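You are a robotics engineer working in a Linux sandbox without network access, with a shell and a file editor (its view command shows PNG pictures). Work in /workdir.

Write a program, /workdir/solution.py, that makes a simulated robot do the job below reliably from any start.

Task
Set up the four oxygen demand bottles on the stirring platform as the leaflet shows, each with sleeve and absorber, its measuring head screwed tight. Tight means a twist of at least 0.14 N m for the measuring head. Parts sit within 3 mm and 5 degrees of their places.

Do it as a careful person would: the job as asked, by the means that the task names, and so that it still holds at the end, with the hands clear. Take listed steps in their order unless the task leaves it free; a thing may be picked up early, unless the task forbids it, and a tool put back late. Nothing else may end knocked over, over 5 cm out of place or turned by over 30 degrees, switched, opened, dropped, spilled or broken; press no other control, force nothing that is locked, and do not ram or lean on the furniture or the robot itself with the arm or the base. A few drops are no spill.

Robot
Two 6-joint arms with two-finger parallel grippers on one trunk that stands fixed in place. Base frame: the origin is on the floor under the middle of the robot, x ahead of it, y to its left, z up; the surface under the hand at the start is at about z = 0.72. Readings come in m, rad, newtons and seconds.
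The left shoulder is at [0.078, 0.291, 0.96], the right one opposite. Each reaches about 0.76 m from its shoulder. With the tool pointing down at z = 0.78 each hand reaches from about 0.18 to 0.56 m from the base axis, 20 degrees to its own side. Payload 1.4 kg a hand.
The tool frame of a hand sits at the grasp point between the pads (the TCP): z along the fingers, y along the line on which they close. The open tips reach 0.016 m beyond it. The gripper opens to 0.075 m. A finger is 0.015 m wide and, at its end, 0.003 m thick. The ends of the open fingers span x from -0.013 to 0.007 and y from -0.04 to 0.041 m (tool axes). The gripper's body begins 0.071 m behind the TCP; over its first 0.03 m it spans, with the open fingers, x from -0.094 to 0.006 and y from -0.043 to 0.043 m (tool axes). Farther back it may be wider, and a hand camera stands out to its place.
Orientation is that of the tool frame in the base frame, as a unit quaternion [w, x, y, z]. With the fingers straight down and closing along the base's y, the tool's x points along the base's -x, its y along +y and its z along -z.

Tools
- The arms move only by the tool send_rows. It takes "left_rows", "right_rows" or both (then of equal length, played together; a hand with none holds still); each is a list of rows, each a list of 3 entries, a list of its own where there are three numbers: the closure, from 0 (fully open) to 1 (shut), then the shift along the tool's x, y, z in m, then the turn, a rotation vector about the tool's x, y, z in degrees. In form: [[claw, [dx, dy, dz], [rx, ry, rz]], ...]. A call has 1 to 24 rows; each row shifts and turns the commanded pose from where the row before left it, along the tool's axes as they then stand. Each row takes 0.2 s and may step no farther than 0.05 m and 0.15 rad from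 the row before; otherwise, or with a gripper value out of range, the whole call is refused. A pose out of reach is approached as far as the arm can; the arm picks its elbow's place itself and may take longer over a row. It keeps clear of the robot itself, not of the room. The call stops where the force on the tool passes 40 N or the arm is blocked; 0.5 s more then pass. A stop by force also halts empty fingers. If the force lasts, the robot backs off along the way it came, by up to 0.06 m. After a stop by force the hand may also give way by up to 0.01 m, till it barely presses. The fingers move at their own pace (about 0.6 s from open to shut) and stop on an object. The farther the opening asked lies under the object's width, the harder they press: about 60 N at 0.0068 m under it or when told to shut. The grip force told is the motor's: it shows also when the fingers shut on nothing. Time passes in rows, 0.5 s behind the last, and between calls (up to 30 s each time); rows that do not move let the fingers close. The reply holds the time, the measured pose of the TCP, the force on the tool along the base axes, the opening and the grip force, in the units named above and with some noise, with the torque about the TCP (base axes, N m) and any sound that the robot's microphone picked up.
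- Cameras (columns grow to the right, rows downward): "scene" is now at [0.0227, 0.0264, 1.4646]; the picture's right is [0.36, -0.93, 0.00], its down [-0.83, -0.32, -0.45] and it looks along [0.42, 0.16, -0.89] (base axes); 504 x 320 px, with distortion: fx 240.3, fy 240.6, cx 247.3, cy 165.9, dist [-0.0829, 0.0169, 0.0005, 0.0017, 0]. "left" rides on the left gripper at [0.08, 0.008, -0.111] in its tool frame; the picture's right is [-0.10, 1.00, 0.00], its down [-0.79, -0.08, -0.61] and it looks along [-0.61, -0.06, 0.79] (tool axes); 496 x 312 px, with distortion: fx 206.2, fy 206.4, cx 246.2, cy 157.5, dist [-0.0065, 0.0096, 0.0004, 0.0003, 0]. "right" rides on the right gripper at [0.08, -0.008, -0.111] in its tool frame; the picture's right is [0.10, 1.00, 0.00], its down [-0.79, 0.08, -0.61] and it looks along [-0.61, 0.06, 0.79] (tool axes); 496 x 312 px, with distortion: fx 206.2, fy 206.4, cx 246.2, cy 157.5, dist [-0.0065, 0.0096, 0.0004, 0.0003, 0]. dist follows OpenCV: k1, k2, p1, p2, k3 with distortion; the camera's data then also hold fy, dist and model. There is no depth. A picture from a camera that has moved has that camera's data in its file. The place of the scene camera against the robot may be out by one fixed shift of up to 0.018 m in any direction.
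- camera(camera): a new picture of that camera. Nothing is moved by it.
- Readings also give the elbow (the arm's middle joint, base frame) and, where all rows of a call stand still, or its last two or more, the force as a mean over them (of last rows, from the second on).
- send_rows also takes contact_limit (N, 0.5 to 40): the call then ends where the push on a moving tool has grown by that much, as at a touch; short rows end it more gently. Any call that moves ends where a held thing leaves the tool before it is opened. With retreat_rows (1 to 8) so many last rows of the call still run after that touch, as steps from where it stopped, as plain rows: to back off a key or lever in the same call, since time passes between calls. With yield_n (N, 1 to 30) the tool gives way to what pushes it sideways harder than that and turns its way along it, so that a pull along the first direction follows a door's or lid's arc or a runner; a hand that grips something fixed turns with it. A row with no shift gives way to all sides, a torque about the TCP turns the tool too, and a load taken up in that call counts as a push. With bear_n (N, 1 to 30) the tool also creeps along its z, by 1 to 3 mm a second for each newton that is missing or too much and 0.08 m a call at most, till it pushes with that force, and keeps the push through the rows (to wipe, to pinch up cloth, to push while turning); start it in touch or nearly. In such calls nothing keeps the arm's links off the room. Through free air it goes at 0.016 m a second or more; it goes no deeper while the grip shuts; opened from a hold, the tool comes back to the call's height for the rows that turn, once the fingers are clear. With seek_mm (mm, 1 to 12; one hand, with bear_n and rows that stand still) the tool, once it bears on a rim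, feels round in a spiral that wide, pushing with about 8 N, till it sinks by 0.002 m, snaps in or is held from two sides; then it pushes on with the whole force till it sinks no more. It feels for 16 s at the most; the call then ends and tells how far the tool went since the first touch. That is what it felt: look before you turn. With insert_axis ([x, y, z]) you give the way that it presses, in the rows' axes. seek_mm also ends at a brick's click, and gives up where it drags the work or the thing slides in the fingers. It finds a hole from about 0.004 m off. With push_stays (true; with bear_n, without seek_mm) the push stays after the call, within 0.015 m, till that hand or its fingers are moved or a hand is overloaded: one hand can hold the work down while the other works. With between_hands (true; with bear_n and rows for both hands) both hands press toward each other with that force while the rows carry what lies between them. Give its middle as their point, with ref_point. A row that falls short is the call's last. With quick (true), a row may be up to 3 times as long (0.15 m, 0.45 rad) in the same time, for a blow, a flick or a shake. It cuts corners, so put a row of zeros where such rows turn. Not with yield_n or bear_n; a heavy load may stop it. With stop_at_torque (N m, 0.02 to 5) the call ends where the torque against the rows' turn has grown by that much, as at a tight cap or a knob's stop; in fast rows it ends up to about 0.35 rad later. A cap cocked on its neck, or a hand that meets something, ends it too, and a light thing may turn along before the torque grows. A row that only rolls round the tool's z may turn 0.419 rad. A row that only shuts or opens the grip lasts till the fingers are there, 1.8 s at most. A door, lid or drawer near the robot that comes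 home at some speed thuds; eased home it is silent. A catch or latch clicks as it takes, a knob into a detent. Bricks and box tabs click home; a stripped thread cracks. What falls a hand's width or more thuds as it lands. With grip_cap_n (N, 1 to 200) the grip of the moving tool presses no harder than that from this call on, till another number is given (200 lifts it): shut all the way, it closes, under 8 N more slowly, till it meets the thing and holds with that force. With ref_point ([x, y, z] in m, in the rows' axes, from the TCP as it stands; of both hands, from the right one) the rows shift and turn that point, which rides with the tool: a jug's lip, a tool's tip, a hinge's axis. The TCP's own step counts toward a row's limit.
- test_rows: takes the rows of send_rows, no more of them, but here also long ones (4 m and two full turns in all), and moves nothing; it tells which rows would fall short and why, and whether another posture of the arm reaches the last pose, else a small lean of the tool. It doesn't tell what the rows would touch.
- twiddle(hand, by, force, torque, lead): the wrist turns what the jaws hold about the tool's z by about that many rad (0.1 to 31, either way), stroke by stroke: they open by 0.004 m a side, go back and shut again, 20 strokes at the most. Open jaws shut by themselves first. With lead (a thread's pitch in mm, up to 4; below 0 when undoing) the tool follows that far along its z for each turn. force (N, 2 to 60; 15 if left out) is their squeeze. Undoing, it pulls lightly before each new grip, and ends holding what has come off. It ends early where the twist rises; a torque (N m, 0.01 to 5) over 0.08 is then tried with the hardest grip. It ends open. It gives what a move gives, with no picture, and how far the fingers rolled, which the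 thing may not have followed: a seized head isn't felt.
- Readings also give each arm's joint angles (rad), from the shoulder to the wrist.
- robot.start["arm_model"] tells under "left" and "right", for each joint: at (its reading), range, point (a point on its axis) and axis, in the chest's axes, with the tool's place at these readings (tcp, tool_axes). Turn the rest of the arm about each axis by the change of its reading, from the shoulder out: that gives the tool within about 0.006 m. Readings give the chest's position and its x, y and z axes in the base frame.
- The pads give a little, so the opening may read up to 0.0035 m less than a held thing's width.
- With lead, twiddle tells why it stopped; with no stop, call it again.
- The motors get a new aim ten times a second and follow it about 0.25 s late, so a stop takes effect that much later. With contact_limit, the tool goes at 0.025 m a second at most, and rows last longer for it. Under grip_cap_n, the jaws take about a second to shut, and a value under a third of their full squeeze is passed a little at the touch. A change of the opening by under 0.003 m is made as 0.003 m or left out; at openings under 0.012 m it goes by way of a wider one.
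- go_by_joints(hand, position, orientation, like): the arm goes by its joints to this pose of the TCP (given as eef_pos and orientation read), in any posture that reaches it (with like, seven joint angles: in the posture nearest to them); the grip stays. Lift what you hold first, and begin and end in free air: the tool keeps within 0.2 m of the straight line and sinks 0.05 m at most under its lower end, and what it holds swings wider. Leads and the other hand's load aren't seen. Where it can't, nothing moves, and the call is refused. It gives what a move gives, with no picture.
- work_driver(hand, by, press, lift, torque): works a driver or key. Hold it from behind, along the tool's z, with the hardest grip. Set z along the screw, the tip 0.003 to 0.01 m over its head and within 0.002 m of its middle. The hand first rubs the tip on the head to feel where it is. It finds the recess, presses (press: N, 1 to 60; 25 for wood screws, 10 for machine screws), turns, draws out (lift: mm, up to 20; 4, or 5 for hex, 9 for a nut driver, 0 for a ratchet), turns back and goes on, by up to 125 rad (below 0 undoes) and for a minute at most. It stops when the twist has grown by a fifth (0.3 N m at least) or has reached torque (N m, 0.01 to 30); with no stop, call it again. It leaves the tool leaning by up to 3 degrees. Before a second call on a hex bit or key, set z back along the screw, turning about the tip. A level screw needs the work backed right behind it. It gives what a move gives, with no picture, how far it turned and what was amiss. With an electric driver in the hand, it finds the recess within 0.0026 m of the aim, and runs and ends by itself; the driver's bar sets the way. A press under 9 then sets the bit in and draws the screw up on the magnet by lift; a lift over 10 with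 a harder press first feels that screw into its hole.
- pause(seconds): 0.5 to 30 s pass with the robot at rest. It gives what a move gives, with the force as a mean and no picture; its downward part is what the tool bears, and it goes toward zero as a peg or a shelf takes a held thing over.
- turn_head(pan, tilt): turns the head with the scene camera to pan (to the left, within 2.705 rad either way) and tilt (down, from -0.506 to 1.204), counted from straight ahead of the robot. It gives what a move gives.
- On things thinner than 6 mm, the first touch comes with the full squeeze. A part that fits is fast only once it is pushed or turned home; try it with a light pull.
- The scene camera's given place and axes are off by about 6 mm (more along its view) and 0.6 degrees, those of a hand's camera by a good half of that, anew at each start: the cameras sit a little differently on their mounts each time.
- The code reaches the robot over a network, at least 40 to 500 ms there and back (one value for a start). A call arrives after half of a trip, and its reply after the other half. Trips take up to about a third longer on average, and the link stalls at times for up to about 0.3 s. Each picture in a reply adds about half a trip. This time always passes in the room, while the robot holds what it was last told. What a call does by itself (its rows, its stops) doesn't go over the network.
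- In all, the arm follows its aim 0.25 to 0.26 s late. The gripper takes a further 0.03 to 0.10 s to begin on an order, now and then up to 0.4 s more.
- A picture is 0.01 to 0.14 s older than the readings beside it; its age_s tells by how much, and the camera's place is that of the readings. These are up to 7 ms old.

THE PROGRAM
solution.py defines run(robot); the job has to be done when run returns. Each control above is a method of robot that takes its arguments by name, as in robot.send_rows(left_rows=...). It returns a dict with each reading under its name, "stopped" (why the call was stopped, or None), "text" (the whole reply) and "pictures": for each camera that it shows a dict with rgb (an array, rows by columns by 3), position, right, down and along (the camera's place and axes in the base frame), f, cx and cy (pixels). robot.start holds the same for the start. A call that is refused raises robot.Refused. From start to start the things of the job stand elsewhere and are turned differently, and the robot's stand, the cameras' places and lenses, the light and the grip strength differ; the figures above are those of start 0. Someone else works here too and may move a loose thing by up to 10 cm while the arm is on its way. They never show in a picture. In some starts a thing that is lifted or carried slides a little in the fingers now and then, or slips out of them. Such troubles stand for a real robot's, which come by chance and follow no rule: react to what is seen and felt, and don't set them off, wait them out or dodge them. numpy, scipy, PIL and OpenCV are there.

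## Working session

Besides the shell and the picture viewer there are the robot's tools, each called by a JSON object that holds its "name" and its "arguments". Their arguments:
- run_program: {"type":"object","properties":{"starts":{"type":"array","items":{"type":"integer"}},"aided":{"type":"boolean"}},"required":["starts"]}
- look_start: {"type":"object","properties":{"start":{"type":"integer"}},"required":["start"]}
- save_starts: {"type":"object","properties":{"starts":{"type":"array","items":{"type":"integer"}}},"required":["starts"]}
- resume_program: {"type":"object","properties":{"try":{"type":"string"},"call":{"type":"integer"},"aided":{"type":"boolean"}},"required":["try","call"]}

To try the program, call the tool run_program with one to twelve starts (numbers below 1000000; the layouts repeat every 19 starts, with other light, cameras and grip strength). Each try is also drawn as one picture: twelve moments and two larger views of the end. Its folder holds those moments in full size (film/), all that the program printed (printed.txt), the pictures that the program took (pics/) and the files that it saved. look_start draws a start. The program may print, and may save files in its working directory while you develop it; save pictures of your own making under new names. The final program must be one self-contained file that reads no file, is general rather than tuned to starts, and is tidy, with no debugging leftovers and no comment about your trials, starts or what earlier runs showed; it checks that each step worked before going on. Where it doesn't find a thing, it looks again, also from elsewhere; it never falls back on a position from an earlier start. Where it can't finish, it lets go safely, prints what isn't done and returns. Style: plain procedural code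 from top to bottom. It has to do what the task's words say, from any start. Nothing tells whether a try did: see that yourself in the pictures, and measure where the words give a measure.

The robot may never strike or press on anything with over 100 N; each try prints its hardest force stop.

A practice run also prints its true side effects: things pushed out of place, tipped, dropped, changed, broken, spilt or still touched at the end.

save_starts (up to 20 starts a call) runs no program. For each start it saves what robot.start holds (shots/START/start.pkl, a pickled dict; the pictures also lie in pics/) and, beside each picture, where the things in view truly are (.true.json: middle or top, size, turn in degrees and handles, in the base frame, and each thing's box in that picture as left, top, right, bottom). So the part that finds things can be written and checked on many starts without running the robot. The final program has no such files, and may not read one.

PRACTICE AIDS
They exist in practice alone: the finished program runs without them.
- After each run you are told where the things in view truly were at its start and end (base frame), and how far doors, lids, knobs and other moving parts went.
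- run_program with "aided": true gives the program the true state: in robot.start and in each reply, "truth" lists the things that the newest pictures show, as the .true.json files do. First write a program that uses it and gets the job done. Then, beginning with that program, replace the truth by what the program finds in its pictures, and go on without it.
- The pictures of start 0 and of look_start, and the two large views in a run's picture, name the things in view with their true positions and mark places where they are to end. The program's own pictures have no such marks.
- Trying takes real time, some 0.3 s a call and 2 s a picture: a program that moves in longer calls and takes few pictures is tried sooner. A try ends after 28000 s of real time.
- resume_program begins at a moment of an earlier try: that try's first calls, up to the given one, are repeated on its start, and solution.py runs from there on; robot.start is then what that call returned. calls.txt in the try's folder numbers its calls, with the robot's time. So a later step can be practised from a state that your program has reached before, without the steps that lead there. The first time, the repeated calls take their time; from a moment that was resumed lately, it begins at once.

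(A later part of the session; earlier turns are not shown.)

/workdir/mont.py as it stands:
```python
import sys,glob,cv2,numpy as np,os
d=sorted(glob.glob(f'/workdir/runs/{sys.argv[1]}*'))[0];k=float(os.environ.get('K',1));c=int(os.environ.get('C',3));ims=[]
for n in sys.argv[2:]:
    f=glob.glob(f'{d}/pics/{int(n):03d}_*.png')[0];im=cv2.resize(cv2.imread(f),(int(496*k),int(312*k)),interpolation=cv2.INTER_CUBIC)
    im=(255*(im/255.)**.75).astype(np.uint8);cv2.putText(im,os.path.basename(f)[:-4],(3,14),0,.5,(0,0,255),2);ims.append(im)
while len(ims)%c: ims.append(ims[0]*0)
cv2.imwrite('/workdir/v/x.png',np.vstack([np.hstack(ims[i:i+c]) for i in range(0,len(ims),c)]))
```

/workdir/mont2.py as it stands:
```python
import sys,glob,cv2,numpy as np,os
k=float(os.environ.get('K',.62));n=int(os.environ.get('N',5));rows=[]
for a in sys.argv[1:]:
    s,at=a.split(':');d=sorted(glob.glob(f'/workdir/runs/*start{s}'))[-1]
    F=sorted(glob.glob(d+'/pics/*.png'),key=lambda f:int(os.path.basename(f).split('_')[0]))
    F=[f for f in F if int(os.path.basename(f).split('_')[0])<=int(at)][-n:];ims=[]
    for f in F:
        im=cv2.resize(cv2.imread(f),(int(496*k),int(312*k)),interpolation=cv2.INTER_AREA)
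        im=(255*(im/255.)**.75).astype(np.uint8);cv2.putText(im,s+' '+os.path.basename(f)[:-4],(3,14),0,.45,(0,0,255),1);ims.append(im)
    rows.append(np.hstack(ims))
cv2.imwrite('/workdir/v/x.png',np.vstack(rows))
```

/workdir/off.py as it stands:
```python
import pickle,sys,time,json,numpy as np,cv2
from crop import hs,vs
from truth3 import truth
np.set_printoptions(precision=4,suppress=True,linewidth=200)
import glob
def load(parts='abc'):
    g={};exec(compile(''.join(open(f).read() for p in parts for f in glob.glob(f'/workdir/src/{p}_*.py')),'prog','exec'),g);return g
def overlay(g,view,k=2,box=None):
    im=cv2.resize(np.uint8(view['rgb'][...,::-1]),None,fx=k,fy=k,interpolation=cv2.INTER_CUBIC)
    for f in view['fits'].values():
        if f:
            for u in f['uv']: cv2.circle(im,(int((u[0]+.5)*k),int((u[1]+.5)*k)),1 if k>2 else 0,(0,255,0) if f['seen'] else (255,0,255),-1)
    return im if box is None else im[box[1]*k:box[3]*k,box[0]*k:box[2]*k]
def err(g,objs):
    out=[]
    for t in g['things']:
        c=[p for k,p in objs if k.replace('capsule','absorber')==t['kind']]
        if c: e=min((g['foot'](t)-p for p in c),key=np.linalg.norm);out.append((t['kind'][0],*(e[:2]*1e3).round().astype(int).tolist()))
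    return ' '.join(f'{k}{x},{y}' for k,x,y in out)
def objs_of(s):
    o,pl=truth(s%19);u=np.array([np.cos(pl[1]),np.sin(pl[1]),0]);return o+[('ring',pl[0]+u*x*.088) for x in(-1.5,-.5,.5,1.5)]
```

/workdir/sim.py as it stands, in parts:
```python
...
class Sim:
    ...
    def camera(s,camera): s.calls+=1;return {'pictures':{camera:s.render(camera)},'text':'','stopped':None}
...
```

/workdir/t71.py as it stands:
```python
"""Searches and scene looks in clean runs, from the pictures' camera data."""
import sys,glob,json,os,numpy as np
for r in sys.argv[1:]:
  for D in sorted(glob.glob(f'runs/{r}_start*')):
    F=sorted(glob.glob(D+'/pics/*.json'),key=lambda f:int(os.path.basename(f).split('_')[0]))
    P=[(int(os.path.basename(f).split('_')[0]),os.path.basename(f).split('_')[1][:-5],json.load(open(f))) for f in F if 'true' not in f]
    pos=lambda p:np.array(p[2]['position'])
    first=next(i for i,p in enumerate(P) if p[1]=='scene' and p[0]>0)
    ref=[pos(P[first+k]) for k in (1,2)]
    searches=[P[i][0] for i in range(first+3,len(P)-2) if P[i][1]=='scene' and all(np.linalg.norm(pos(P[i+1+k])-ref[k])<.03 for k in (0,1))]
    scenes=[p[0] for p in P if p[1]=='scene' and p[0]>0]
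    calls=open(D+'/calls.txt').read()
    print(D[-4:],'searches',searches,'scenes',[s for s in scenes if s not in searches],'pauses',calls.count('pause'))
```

View /workdir/runs/057_start9518/film.png

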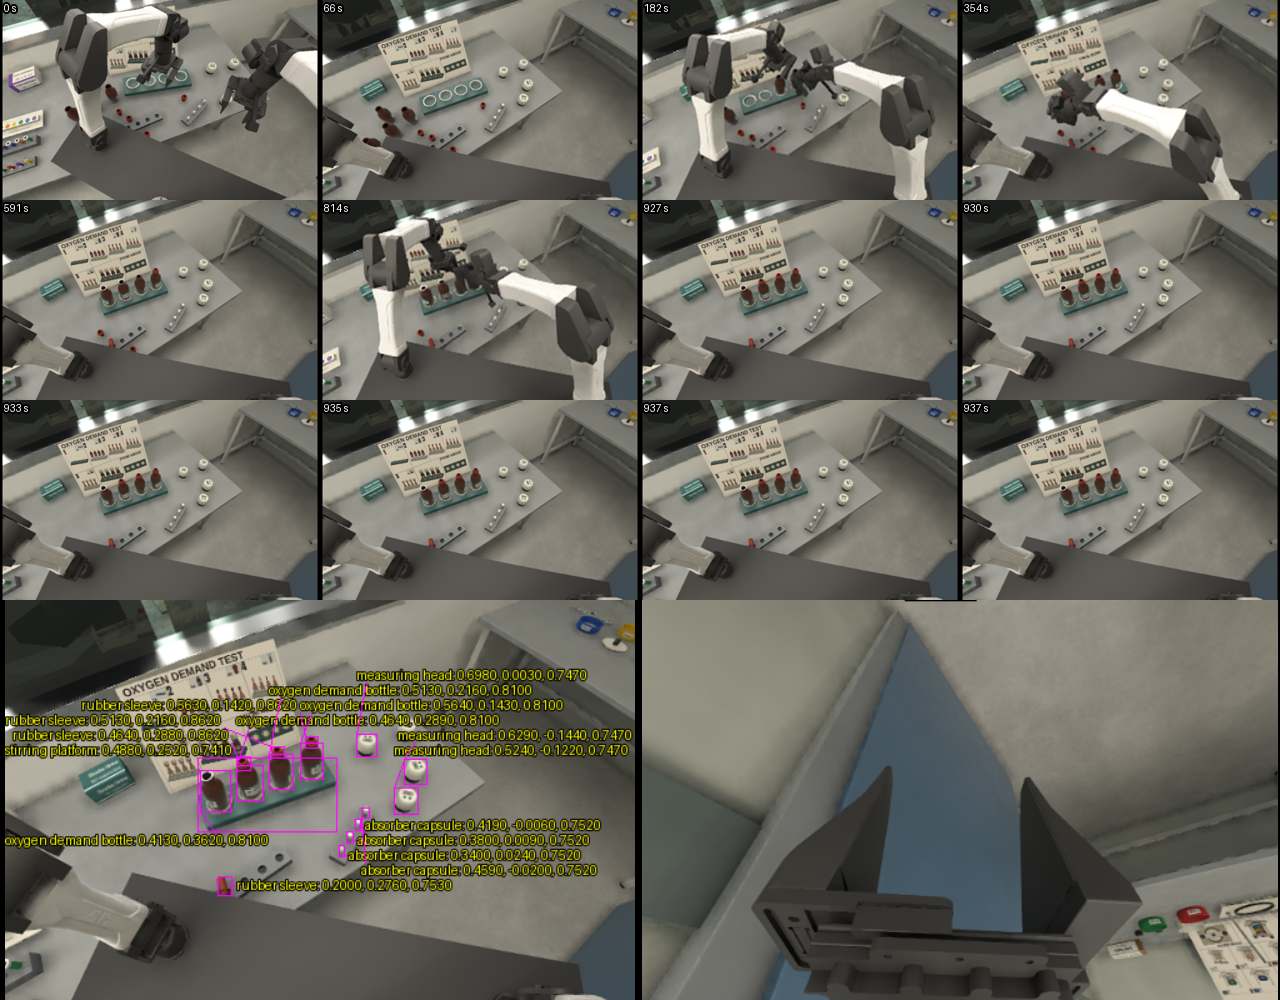

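```bash
cd /workdir; python3 t71.py 057 051; ls runs/057_start9518/pics | grep png | sort -n | sed 's/.png//' | tr '\n' ' '; echo; grep -n pause runs/057_start9518/calls.txt; for d in runs/*; do s=${d##*start}; if [ $((s%19)) = 18 ]; then echo $d $(tail -c 200 $d/printed.txt | tr '\n' ' ' | cut -c1-200); fi; done 2>/dev/null | tail -14
```

```text
9510 searches [] scenes [7, 34, 1408] pauses 0
9511 searches [] scenes [6, 33, 1370] pauses 0
9512 searches [977] scenes [6, 33, 216, 221, 224, 231, 1387] pauses 0
9513 searches [] scenes [7, 34, 1289] pauses 0
9514 searches [] scenes [7, 34, 1339] pauses 0
9515 searches [118] scenes [7, 34, 1438] pauses 1
9516 searches [221] scenes [7, 34, 255, 1433] pauses 1
9517 searches [] scenes [7, 34, 1320] pauses 0
9518 searches [283, 395] scenes [7, 48, 49, 567, 568, 569, 570, 571, 572, 573, 574, 575, 576, 577, 578, 579, 580, 581, 582, 583, 584, 585, 586, 587, 588, 589, 590, 591] pauses 1
9519 searches [179] scenes [7, 34, 1474] pauses 1
9500 searches [157, 247] scenes [6, 33, 281, 282, 283, 284, 285, 286, 287, 288, 289, 290, 291, 292] pauses 2
9501 searches [] scenes [7, 34, 1324] pauses 0
9502 searches [] scenes [7, 34, 1538] pauses 0
9503 searches [] scenes [7, 34, 1348] pauses 0
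9504 searches [] scenes [6, 33, 1320] pauses 0
9505 searches [910] scenes [6, 33, 1310] pauses 0
9506 searches [] scenes [7, 34, 1316] pauses 0
9507 searches [] scenes [7, 34, 1391] pauses 0
9508 searches [] scenes [6, 33, 1348] pauses 0
9509 searches [] scenes [6, 33, 1648] pauses 0
000_left 000_right 000_scene 002_left 004_right 007_scene 009_left 012_left 014_left 017_left 022_right 025_right 027_right 030_right 036_left 038_left 040_left 043_left 048_scene 049_scene 053_left 060_left 073_left 074_right 076_left 077_right 083_left 084_right 090_left 091_right 098_left 099_right 108_left 111_left 124_left 125_right 132_left 133_right 137_left 138_right 145_left 146_right 154_left 157_left 173_left 174_right 178_left 179_right 186_left 187_right 201_left 202_right 205_left 206_right 208_left 209_right 216_left 217_right 224_left 231_left 243_left 244_right 246_left 247_right 252_left 253_right 259_left 260_right 266_right 269_right 283_scene 285_left 287_left 289_left 291_left 296_right 298_right 300_right 302_right 308_right 315_right 320_left 322_left 324_left 326_left 333_right 335_right 337_right 340_right 346_right 354_left 358_left 375_left 376_right 379_left 380_right 386_left 387_right 395_scene 397_left 399_left 401_left 403_left 407_right 409_right 411_right 414_right 419_right 426_right 431_left 433_left 435_left 437_left 444_right 446_right 448_right 450_right 457_right 463_right 471_left 479_left 490_left 491_right 494_left 495_right 504_left 505_right 510_left 511_right 517_left 518_right 525_left 530_left 542_left 543_right 546_left 547_right 553_left 554_right 563_right 567_scene 568_scene 569_scene 570_scene 571_scene 572_scene 573_scene 574_scene 575_scene 576_scene 577_scene 578_scene 579_scene 580_scene 581_scene 582_scene 583_scene 584_scene 585_scene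 586_scene 587_scene 588_scene 589_scene 590_scene 591_scene 
240:240 353.7 s pause
runs/019_start208
runs/021_start1006 olution.py", line 659, in digest for thing in things __pycache__ ba.pkl calls.py clean.py crop.py crop2.py dev.py dev.txt dist.py e1.py e10.py e11.py e12.py e13.py e14.py e15.py e16.py e17.py e18.py e19.py e2.py e20.py e21.py e22.py e23.py e24.py e25.py e26.py e27.py e28.py e29.py e3.py e4.py e5.py e6.py e7.py e8.py e9.py ed.py extra.json fall fallen_028_start2005_296.pkl fallen_030_start2008_1060.pkl fallen_030_start2016_1240.pkl fallen_034_start2008_112.pkl fallen_034_start2016_670.pkl fallen_034_start2019_510.pkl finger.pkl fl.py geo.py kin.py lay.py lg.sh lib0.py lib1.py lib2.py mk.sh mkres.sh mont.py mont2.py off.py p1.py p2.py p3.py p4.py p5.py p6.py p7.py p8.py p9.py pics reg.pkl replay.py res.py runs shots show.py sim.py solution.py solution_048.py solution_051.py solution_057.py src src_034 src_046 src_047 src_048 src_051 st.py start0 sub.py t1.py t10.py t11.py t12.py t13.py t14.py t15.py t16.py t17.py t18.py t19.py t2.py t20.py t21.py t22.py t23.py t24.py t25.py t26.py t27.py t28.py t29.py t3.py t30.py t31.py t32.py t33.py t34.py t35.py t36.py t37.py t38.py t39.py t4.py t40.py t41.py t42.py t43.log t43.py t44.py t45.py t46.py t47.py t48.py t49.py t5.py t50.py t51.py t52.py t53.py t54.py t55.py t56.py t57.log t57.py t58.py t59.py t6.py t60.py t61.py t62.py t63.py t64.py t65.py t66.py t67.py t68.py t69.py t7.py t70.py t71.py t72.py t73.log t73.py t73_new.txt t74.py t74_new.txt t74_old.txt t74_p.txt t75.py t75_b.txt t75_b2.txt t75_h.txt t76.py t77.py t8.py t9.py tape.py tidy1.py tidy2.py tr.py truth3.py v vis0.py view['trusted']: ~~~~~~~^~~~~~~~~~~~~~~~~ TypeError: can't multiply sequence by non-int of type 'numpy.bool' calls 6 cpu 1
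runs/030_start2013 ^^^^ File "solution.py", line 1902, in outer note(*a, **k) ~~~~^^^^^^^^^ File "solution.py", line 1932, in too_many raise SystemError('gave up') SystemError: gave up calls 819 cpu 42
runs/034_start2013 Not done: head [True, None, True, True] calls 1147 cpu 65
runs/043_start5718 Not done: 1 of the bottles not found; 4 of the bottles not in place; 4 of the sleeves not in place; 4 of the absorbers not in place; 4 of the heads not in place calls 47 cpu 8
runs/046_start5737 Done: four bottles set up, with their heads tight. calls 1249 cpu 54
runs/049_start7618 Not done: 1 of the sleeves not found; 1 of the sleeves not in place; 4 of the absorbers not in place; 4 of the heads not in place
runs/050_start8568 le "solution.py", line 2229, in follow_leaflet fill(kind) ~~~~^^^^^^ File "solution.py", line 2451, in fill raise SystemError('sleeves done') SystemError: sleeves done calls 569 cpu 78
runs/057_start9518 Not done: 1 of the sleeves not in place; 4 of the absorbers not in place; 4 of the heads not in place
```

```bash
cd /workdir; sed -n 222,250p runs/057_start9518/calls.txt | awk '{printf "%s:%s:%s ",$1,$2,$4}'; K=0.85 C=3 python3 mont.py 057_start9518 49 266 269 283 308 315 346 354 395 419 426 463
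```

```text
222:322.9:send_rows 223:325.7:send_rows 224:325.8:camera 225:326.0:camera 226:333.1:send_rows 227:333.9:go_by_joints 228:335.9:send_rows 229:338.3:send_rows 230:338.4:camera 231:340.1:send_rows 232:341.0:send_rows 233:341.1:camera 234:342.2:send_rows 235:343.2:send_rows 236:344.2:send_rows 237:347.0:send_rows 238:349.2:send_rows 239:352.1:send_rows 240:353.7:pause 241:354.9:send_rows 242:356.5:send_rows 243:362.0:send_rows 244:366.8:send_rows 245:367.6:go_by_joints 246:367.6:camera 247:370.7:send_rows 248:370.8:camera 249:374.3:send_rows 250:374.4:camera 
```

View /workdir/v/x.png

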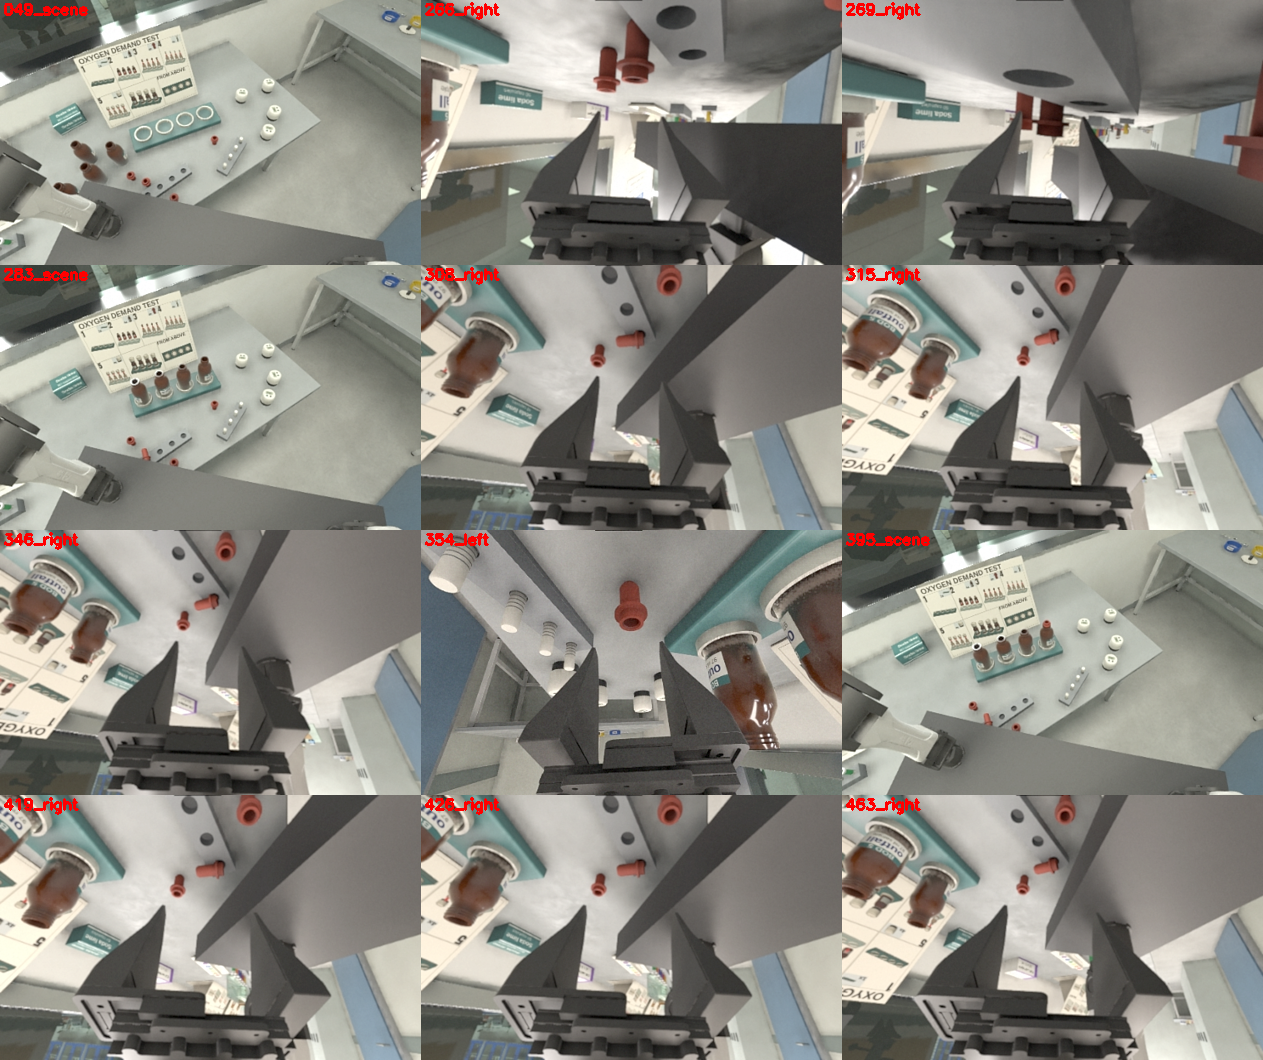

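```bash
cd /workdir; cat > solution.py <<'E'
def run(robot):
    s = robot.start
    print(s.get('stopped'), [l for l in s['text'].split('\n') if not l.startswith(('left', 'chest', 'head'))])
    for c in ('right', 'scene'):
        r = robot.camera(camera=c)
        for t in r.get('truth') or []:
            if 'sleeve' in t['name'] and abs(t['centre'][1] - 0.26) < 0.06:
                print(c, t)
E
```

```text
(no output)
```

{"name": "resume_program", "arguments": {"try": "057_start9518", "call": 238, "aided": true}}

```text
start 9518: the program ran to its end; ended at 349 s after 2 calls; force stops 0; side effects: bod sleeve1 is still touched; picture: runs/058_start9518/film.png
truly, at the start (base frame, m): stirring platform middle [0.488, 0.252, 0.741], turned 125.0 degrees; rubber sleeve middle [0.238, 0.345, 0.743], turned 73.0 degrees; absorber capsule middle [0.34, 0.024, 0.752], turned -20.0 degrees; oxygen demand bottle middle [0.301, 0.419, 0.782], turned 47.0 degrees; rubber sleeve middle [0.227, 0.282, 0.743], turned 121.0 degrees; absorber capsule middle [0.38, 0.009, 0.752], turned -20.0 degrees; rubber sleeve middle [0.447, 0.08, 0.743], turned -117.0 degrees; absorber capsule middle [0.419, -0.006, 0.752], turned -20.0 degrees; oxygen demand bottle middle [0.126, 0.521, 0.782], turned 74.0 degrees; rubber sleeve middle [0.194, 0.17, 0.743], turned 106.0 degrees; absorber capsule middle [0.459, -0.02, 0.752], turned -20.0 degrees; measuring head middle [0.524, -0.122, 0.747], turned -95.0 degrees; measuring head middle [0.629, -0.144, 0.747], turned 23.0 degrees; measuring head middle [0.698, 0.003, 0.747], turned 96.0 degrees; measuring head middle [0.787, -0.111, 0.747], turned 117.0 degrees; sleeve holder middle [0.243, 0.217, 0.731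], turned -41.0 degrees
truly, at the end (base frame, m): stirring platform middle [0.488, 0.252, 0.741], turned 125.0 degrees; oxygen demand bottle middle [0.413, 0.362, 0.81], turned -124.0 degrees; rubber sleeve middle [0.238, 0.345, 0.743], turned 73.0 degrees; absorber capsule middle [0.34, 0.024, 0.752], turned -20.0 degrees; oxygen demand bottle middle [0.464, 0.289, 0.81], turned -34.0 degrees; rubber sleeve middle [0.227, 0.279, 0.782], turned 121.0 degrees; absorber capsule middle [0.38, 0.009, 0.752], turned -20.0 degrees; oxygen demand bottle middle [0.564, 0.143, 0.81], turned -21.0 degrees; rubber sleeve middle [0.447, 0.08, 0.743], turned -117.0 degrees; absorber capsule middle [0.419, -0.006, 0.752], turned -20.0 degrees; oxygen demand bottle middle [0.513, 0.216, 0.81], turned 28.0 degrees; rubber sleeve middle [0.194, 0.17, 0.743], turned 106.0 degrees; absorber capsule middle [0.459, -0.02, 0.752], turned -20.0 degrees; measuring head middle [0.524, -0.122, 0.747], turned -95.0 degrees; measuring head middle [0.629, -0.144, 0.747], turned 23.0 degrees; measuring head middle [0.698, 0.003, 0.747], turned 96.0 degrees
None ['time_s: 349.2', 'right_eef_pos: [0.2311, 0.2856, 0.8087]', 'right_orientation: [-0.298, 0.714, -0.517, -0.365]', 'right_ft_force: [2.0, 5.0, -1.8]', 'right_wrist_torque: [-0.11, 0.0, -0.03]', 'right_opening: 0.0184', 'right_grasp_force: 3.9', 'right_joint angles: [1.176, 0.972, 0.0, 1.351, -0.052, 1.038, -0.461]', 'right_elbow: [0.1522, -0.08, 1.1088]', "right joints allow a turn about the tool's z of: [2.443, -0.873]"]
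right {'name': 'rubber sleeve', 'centre': [0.227, 0.279, 0.782], 'size': [0.03, 0.029, 0.046], 'yaw': 121.0, 'tilt': 1, 'foot_top_z': [0.758, 0.805]}
scene {'name': 'rubber sleeve', 'centre': [0.227, 0.279, 0.782], 'size': [0.03, 0.029, 0.046], 'yaw': 121.0, 'tilt': 1, 'foot_top_z': [0.759, 0.806]}
```

{"name": "resume_program", "arguments": {"try": "057_start9518", "call": 239, "aided": true}}

```text
start 9518: the program ran to its end; ended at 352 s after 2 calls; force stops 0; side effects: none; picture: runs/059_start9518/film.png
truly, at the start (base frame, m): stirring platform middle [0.488, 0.252, 0.741], turned 125.0 degrees; rubber sleeve middle [0.238, 0.345, 0.743], turned 73.0 degrees; absorber capsule middle [0.34, 0.024, 0.752], turned -20.0 degrees; oxygen demand bottle middle [0.301, 0.419, 0.782], turned 47.0 degrees; rubber sleeve middle [0.227, 0.282, 0.743], turned 121.0 degrees; absorber capsule middle [0.38, 0.009, 0.752], turned -20.0 degrees; rubber sleeve middle [0.447, 0.08, 0.743], turned -117.0 degrees; absorber capsule middle [0.419, -0.006, 0.752], turned -20.0 degrees; oxygen demand bottle middle [0.126, 0.521, 0.782], turned 74.0 degrees; rubber sleeve middle [0.194, 0.17, 0.743], turned 106.0 degrees; absorber capsule middle [0.459, -0.02, 0.752], turned -20.0 degrees; measuring head middle [0.524, -0.122, 0.747], turned -95.0 degrees; measuring head middle [0.629, -0.144, 0.747], turned 23.0 degrees; measuring head middle [0.698, 0.003, 0.747], turned 96.0 degrees; measuring head middle [0.787, -0.111, 0.747], turned 117.0 degrees; sleeve holder middle [0.243, 0.217, 0.731], turned -41.0 degrees
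truly, at the end (base frame, m): stirring platform middle [0.488, 0.252, 0.741], turned 125.0 degrees; oxygen demand bottle middle [0.413, 0.362, 0.81], turned -124.0 degrees; rubber sleeve middle [0.238, 0.345, 0.743], turned 73.0 degrees; rubber sleeve middle [0.2, 0.276, 0.753], turned 124.0 degrees; oxygen demand bottle middle [0.564, 0.143, 0.81], turned -21.0 degrees; oxygen demand bottle middle [0.513, 0.216, 0.81], turned 28.0 degrees; rubber sleeve middle [0.194, 0.17, 0.743], turned 106.0 degrees; measuring head middle [0.524, -0.122, 0.747], turned -95.0 degrees; measuring head middle [0.629, -0.144, 0.747], turned 23.0 degrees; measuring head middle [0.698, 0.003, 0.747], turned 96.0 degrees; measuring head middle [0.787, -0.111, 0.747], turned 117.0 degrees; sleeve holder middle [0.243, 0.217, 0.731], turned -41.0 degrees; green cartridge middle [-0.065, 0.649, 0.763], turned -45.0 degrees; orange cartridge middle [-0.093, 0.677, 0.763], turned -45.0 degrees; yellow stopcock middle [-0.148, 0.594, 0.749], turned -45.0 degrees; absorber holder middle [0.399, 0.002, 0.731], turned -20.0 degrees
stopped in row 7 (right hand): the held thing left the tool; the commanded pose is now the measured one ['time_s: 352.1', 'right_eef_pos: [0.2296, 0.2839, 0.9413]', 'right_orientation: [-0.294, 0.714, -0.519, -0.366]', 'right_ft_force: [0.2, -0.2, 0.1]', 'right_wrist_torque: [-0.03, 0.01, 0.0]', 'right_opening: 0.0', 'right_grasp_force: 3.4', 'right_joint angles: [1.176, 0.785, 0.0, 1.136, 0.356, 1.038, -0.457]', 'right_elbow: [0.1392, -0.109, 1.1468]', "right joints allow a turn about the tool's z of: [2.443, -1.571]", 'heard: thud', 'stopped in row 7 (right hand): the held thing left the tool; the commanded pose is now the measured one']
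right {'name': 'sleeve holder', 'centre': [0.243, 0.217, 0.731], 'size': [0.194, 0.044, 0.023], 'yaw': -41.0, 'tilt': 0, 'foot_top_z': [0.72, 0.743]}
scene {'name': 'rubber sleeve', 'centre': [0.2, 0.276, 0.753], 'size': [0.03, 0.029, 0.046], 'yaw': 124.0, 'tilt': 90, 'foot_top_z': [0.732, 0.774]}
scene {'name': 'sleeve holder', 'centre': [0.243, 0.217, 0.731], 'size': [0.194, 0.044, 0.023], 'yaw': -41.0, 'tilt': 0, 'foot_top_z': [0.72, 0.743]}
```

```bash
cd /workdir; cp solution_057.py solution.py
```

```text
(no output)
```

```bash
cd /workdir && cmp solution.py solution_057.py && echo same && cat src/*.py | cmp - solution.py && echo same_src; wc -l solution.py; python3 mont2.py 9515:118 9516:221 9519:179 9512:977; ls -la v/x.png
```

```text
same
same_src
2283 solution.py
-rw-r--r-- 1 agent agent 1866506 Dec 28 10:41 v/x.png
```

View /workdir/v/x.png

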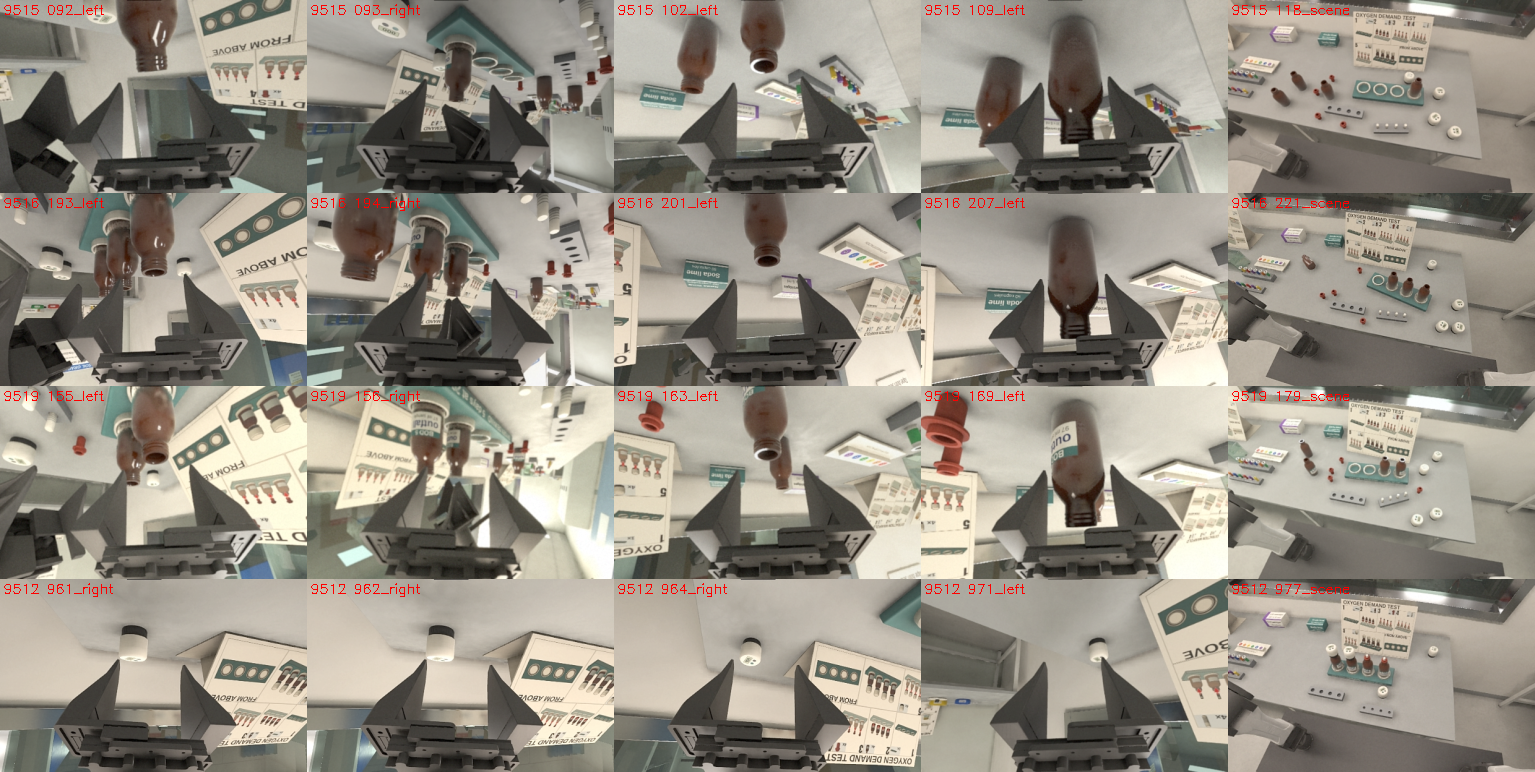

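```bash
cd /workdir && ls -d tries/* 2>/dev/null | tail -15; cat mont2.py | head -40; ls | head -100
```

```text
import sys,glob,cv2,numpy as np,os
k=float(os.environ.get('K',.62));n=int(os.environ.get('N',5));rows=[]
for a in sys.argv[1:]:
    s,at=a.split(':');d=sorted(glob.glob(f'/workdir/runs/*start{s}'))[-1]
    F=sorted(glob.glob(d+'/pics/*.png'),key=lambda f:int(os.path.basename(f).split('_')[0]))
    F=[f for f in F if int(os.path.basename(f).split('_')[0])<=int(at)][-n:];ims=[]
    for f in F:
        im=cv2.resize(cv2.imread(f),(int(496*k),int(312*k)),interpolation=cv2.INTER_AREA)
        im=(255*(im/255.)**.75).astype(np.uint8);cv2.putText(im,s+' '+os.path.basename(f)[:-4],(3,14),0,.45,(0,0,255),1);ims.append(im)
    rows.append(np.hstack(ims))
cv2.imwrite('/workdir/v/x.png',np.vstack(rows))
__pycache__
ba.pkl
calls.py
clean.py
crop.py
crop2.py
dev.py
dev.txt
dist.py
e1.py
e10.py
e11.py
e12.py
e13.py
e14.py
e15.py
e16.py
e17.py
e18.py
e19.py
e2.py
e20.py
e21.py
e22.py
e23.py
e24.py
e25.py
e26.py
e27.py
e28.py
e29.py
e3.py
e4.py
e5.py
e6.py
e7.py
e8.py
e9.py
ed.py
extra.json
fall
fallen_028_start2005_296.pkl
fallen_030_start2008_1060.pkl
fallen_030_start2016_1240.pkl
fallen_034_start2008_112.pkl
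fallen_034_start2016_670.pkl
fallen_034_start2019_510.pkl
finger.pkl
fl.py
geo.py
kin.py
lay.py
lg.sh
lib0.py
lib1.py
lib2.py
mk.sh
mkres.sh
mont.py
mont2.py
off.py
p1.py
p2.py
p3.py
p4.py
p5.py
p6.py
p7.py
p8.py
p9.py
pics
reg.pkl
replay.py
res.py
runs
shots
show.py
sim.py
solution.py
solution_048.py
solution_051.py
solution_057.py
src
src_034
src_046
src_047
src_048
src_051
st.py
start0
sub.py
t1.py
t10.py
t11.py
t12.py
t13.py
t14.py
t15.py
t16.py
t17.py
```

```bash
cd /workdir && ls -d runs/057* ; cat calls.py | head -30; for s in 9515:118 9516:221 9519:179 9512:977; do st=${s%%:*}; n=${s##*:}; d=$(ls -d runs/057*start$st); echo == $d; cat $d/printed.txt | head; awk -v n=$n '{k=$1+0; if (k>=n-14 && k<=n+2) print substr($0,1,220)}' $d/calls.txt; done
```

```text
runs/057_start9510
runs/057_start9511
runs/057_start9512
runs/057_start9513
runs/057_start9514
runs/057_start9515
runs/057_start9516
runs/057_start9517
runs/057_start9518
runs/057_start9519
# calls.py run lo hi kind: readings and the truth of the things of a kind that change
from show import *
D=data(sys.argv[1]);last={}
for i in range(int(sys.argv[2]),int(sys.argv[3])+1):
    n,k,r=D['log'][i-1];t=[(np.round(np.array(x['centre'])*1e3).astype(int).tolist(),x['tilt']) for x in r.get('truth') or [] if sys.argv[4] in x['name']]
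    new=[x for x in t if not any(np.abs(np.subtract(x[0],y[0])).max()<2 and abs(x[1]-y[1])<2 for y in last.get('t',[]))];last['t']=last.get('t',[])+new
    h=sys.argv[5] if len(sys.argv)>5 else 'left'
    if n=='camera':
        if new: print(i,k['camera'],new)
    else: print(i,round(r['time_s']),np.round(np.array(r[h+'_eef_pos'])*1e3).astype(int).tolist(),'o',r[h+'_opening'],'g',r[h+'_grasp_force'],'F',r[h+'_ft_force'],(r['stopped'] or '')[:40],*new)
== runs/057_start9515
Done: four bottles set up, with their heads tight.
104 190.6 s send_rows
105 191.5 s go_by_joints
106 196.4 s send_rows
107 196.6 s camera
108 199.8 s send_rows
109 200.1 s camera
110 202.7 s send_rows
111 202.9 s camera
112 206.9 s send_rows
113 207.1 s camera
114 212.7 s send_rows
115 213.6 s go_by_joints
116 217.9 s send_rows
117 218.2 s camera
118 221.3 s send_rows
119 222.3 s go_by_joints
120 228.0 s send_rows
== runs/057_start9516
Done: four bottles set up, with their heads tight.
207 324.2 s camera
208 329.6 s send_rows
209 330.5 s go_by_joints
210 337.9 s send_rows
211 338.0 s camera
212 342.9 s send_rows
213 343.7 s go_by_joints
214 349.3 s send_rows
215 354.0 s send_rows
216 354.1 s camera
217 361.8 s send_rows
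218 366.2 s send_rows
219 367.1 s go_by_joints
220 367.2 s camera
221 390.9 s send_rows
222 396.4 s send_rows
223 398.6 s send_rows
== runs/057_start9519
Done: four bottles set up, with their heads tight.
165 238.8 s send_rows
166 238.9 s camera
167 241.4 s send_rows
168 241.4 s camera
169 244.9 s send_rows
170 245.0 s camera
171 250.3 s send_rows
172 251.1 s go_by_joints
173 256.4 s send_rows
174 256.4 s camera
175 260.0 s send_rows
176 260.8 s go_by_joints
177 266.3 s send_rows
178 270.7 s send_rows
179 270.7 s camera
180 276.9 s send_rows
181 281.1 s send_rows
== runs/057_start9512
Done: four bottles set up, with their heads tight.
963 1570.4 s send_rows
964 1575.5 s send_rows
965 1576.5 s send_rows
966 1577.5 s send_rows
967 1578.4 s send_rows
968 1579.4 s send_rows
969 1580.3 s send_rows
970 1580.4 s camera
971 1580.6 s camera
972 1581.8 s send_rows
973 1582.8 s send_rows
974 1583.8 s send_rows
975 1584.7 s send_rows
976 1585.7 s send_rows
977 1586.6 s send_rows
978 1587.6 s send_rows
979 1588.5 s send_rows
```

```bash
cd /workdir && python3 - <<'E'
import cv2,glob,numpy as np
ims=[]
for s,n in ((9515,118),(9516,221),(9519,179),(9512,977)):
    d=sorted(glob.glob(f'runs/*start{s}'))[-1]
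    im=cv2.imread(f'{d}/pics/{n:03d}_scene.png')
    im=cv2.resize(im,None,fx=1.6,fy=1.6,interpolation=cv2.INTER_CUBIC)
    im=(255*(im/255.)**.7).astype(np.uint8)
    cv2.putText(im,f'{s} {n}',(3,16),0,.6,(0,0,255),1)
    ims.append(im)
cv2.imwrite('v/y.png',np.vstack([np.hstack(ims[:2]),np.hstack(ims[2:])]))
E
```

```text
(no output)
```

View /workdir/v/y.png

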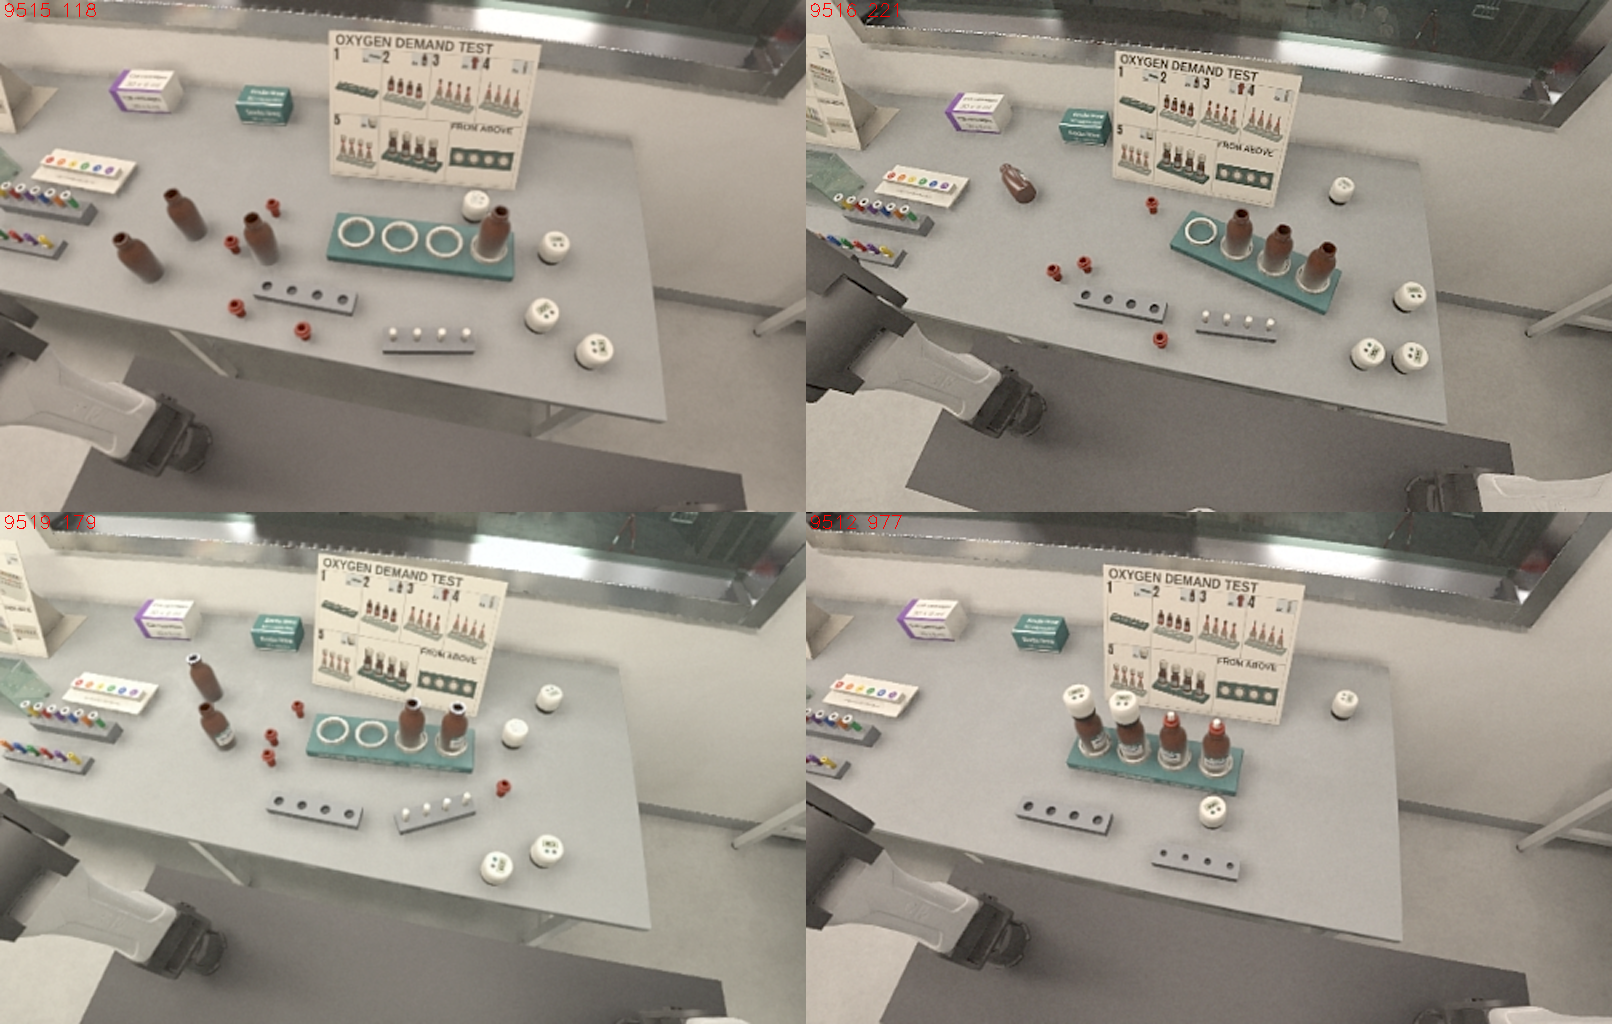

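```bash
cd /workdir && cat t71.py | head -50; cat show.py | head -30; ls runs/057_start9516
```

```text
"""Searches and scene looks in clean runs, from the pictures' camera data."""
import sys,glob,json,os,numpy as np
for r in sys.argv[1:]:
  for D in sorted(glob.glob(f'runs/{r}_start*')):
    F=sorted(glob.glob(D+'/pics/*.json'),key=lambda f:int(os.path.basename(f).split('_')[0]))
    P=[(int(os.path.basename(f).split('_')[0]),os.path.basename(f).split('_')[1][:-5],json.load(open(f))) for f in F if 'true' not in f]
    pos=lambda p:np.array(p[2]['position'])
    first=next(i for i,p in enumerate(P) if p[1]=='scene' and p[0]>0)
    ref=[pos(P[first+k]) for k in (1,2)]
    searches=[P[i][0] for i in range(first+3,len(P)-2) if P[i][1]=='scene' and all(np.linalg.norm(pos(P[i+1+k])-ref[k])<.03 for k in (0,1))]
    scenes=[p[0] for p in P if p[1]=='scene' and p[0]>0]
    calls=open(D+'/calls.txt').read()
    print(D[-4:],'searches',searches,'scenes',[s for s in scenes if s not in searches],'pauses',calls.count('pause'))
from off import *
import os
def run_dir(r): return sorted(glob.glob(f'/workdir/runs/{r}*'))[0]
def data(r):
    d=run_dir(r);D=pickle.load(open(d+'/data.pkl','rb'));files=sorted(glob.glob(d+'/pics/*.png'),key=lambda f:int(os.path.basename(f).split('_')[0]));files=[f for f in files if not os.path.basename(f).startswith('000_')]
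    calls=[i+1 for i,(n,k,r) in enumerate(D['log']) if n=='camera'];files=files[len(files)-len(calls):];D['file']=dict(zip(calls,files));return D
def pic(D,n,k=2,box=None,dots=True):
    im=cv2.imread(D['file'][n]);im=(255*(im/255.)**.75).astype(np.uint8);im=cv2.resize(im,None,fx=k,fy=k,interpolation=cv2.INTER_CUBIC)
    for name,f in D['fits'].get(n,{}).items() if dots else []:
        c=(0,255,0) if f['seen'] else (255,0,255)
        for u in f['uv']: cv2.circle(im,(int((u[0]+.5)*k),int((u[1]+.5)*k)),1 if k>2 else 0,c,-1)
        u=f['uv'][f['uv'][:,1].argmin()]*k;cv2.putText(im,f"{name} {f.get('score',0)*100:.0f}",(int(u[0])-25,int(u[1])-4),0,.38,(0,255,255),1)
    if box: im=im[int(box[1]*k):int(box[3]*k),int(box[0]*k):int(box[2]*k)].copy()
    cv2.putText(im,str(n),(3,14),0,.5,(0,0,255),2);return im
if __name__=='__main__':
    a=sys.argv[1:];D=data(a[0]);k=float(os.environ.get('K',1.5));box=eval(os.environ.get('B','None'));c=int(os.environ.get('C',2));ims=[pic(D,int(n),k,box,not os.environ.get('N')) for n in a[1:]]
    cv2.imwrite('/workdir/v/x.png',vs([hs(ims[i:i+c]) for i in range(0,len(ims),c)]))
calls.txt
film
film.png
pics
printed.txt
solution.py
```

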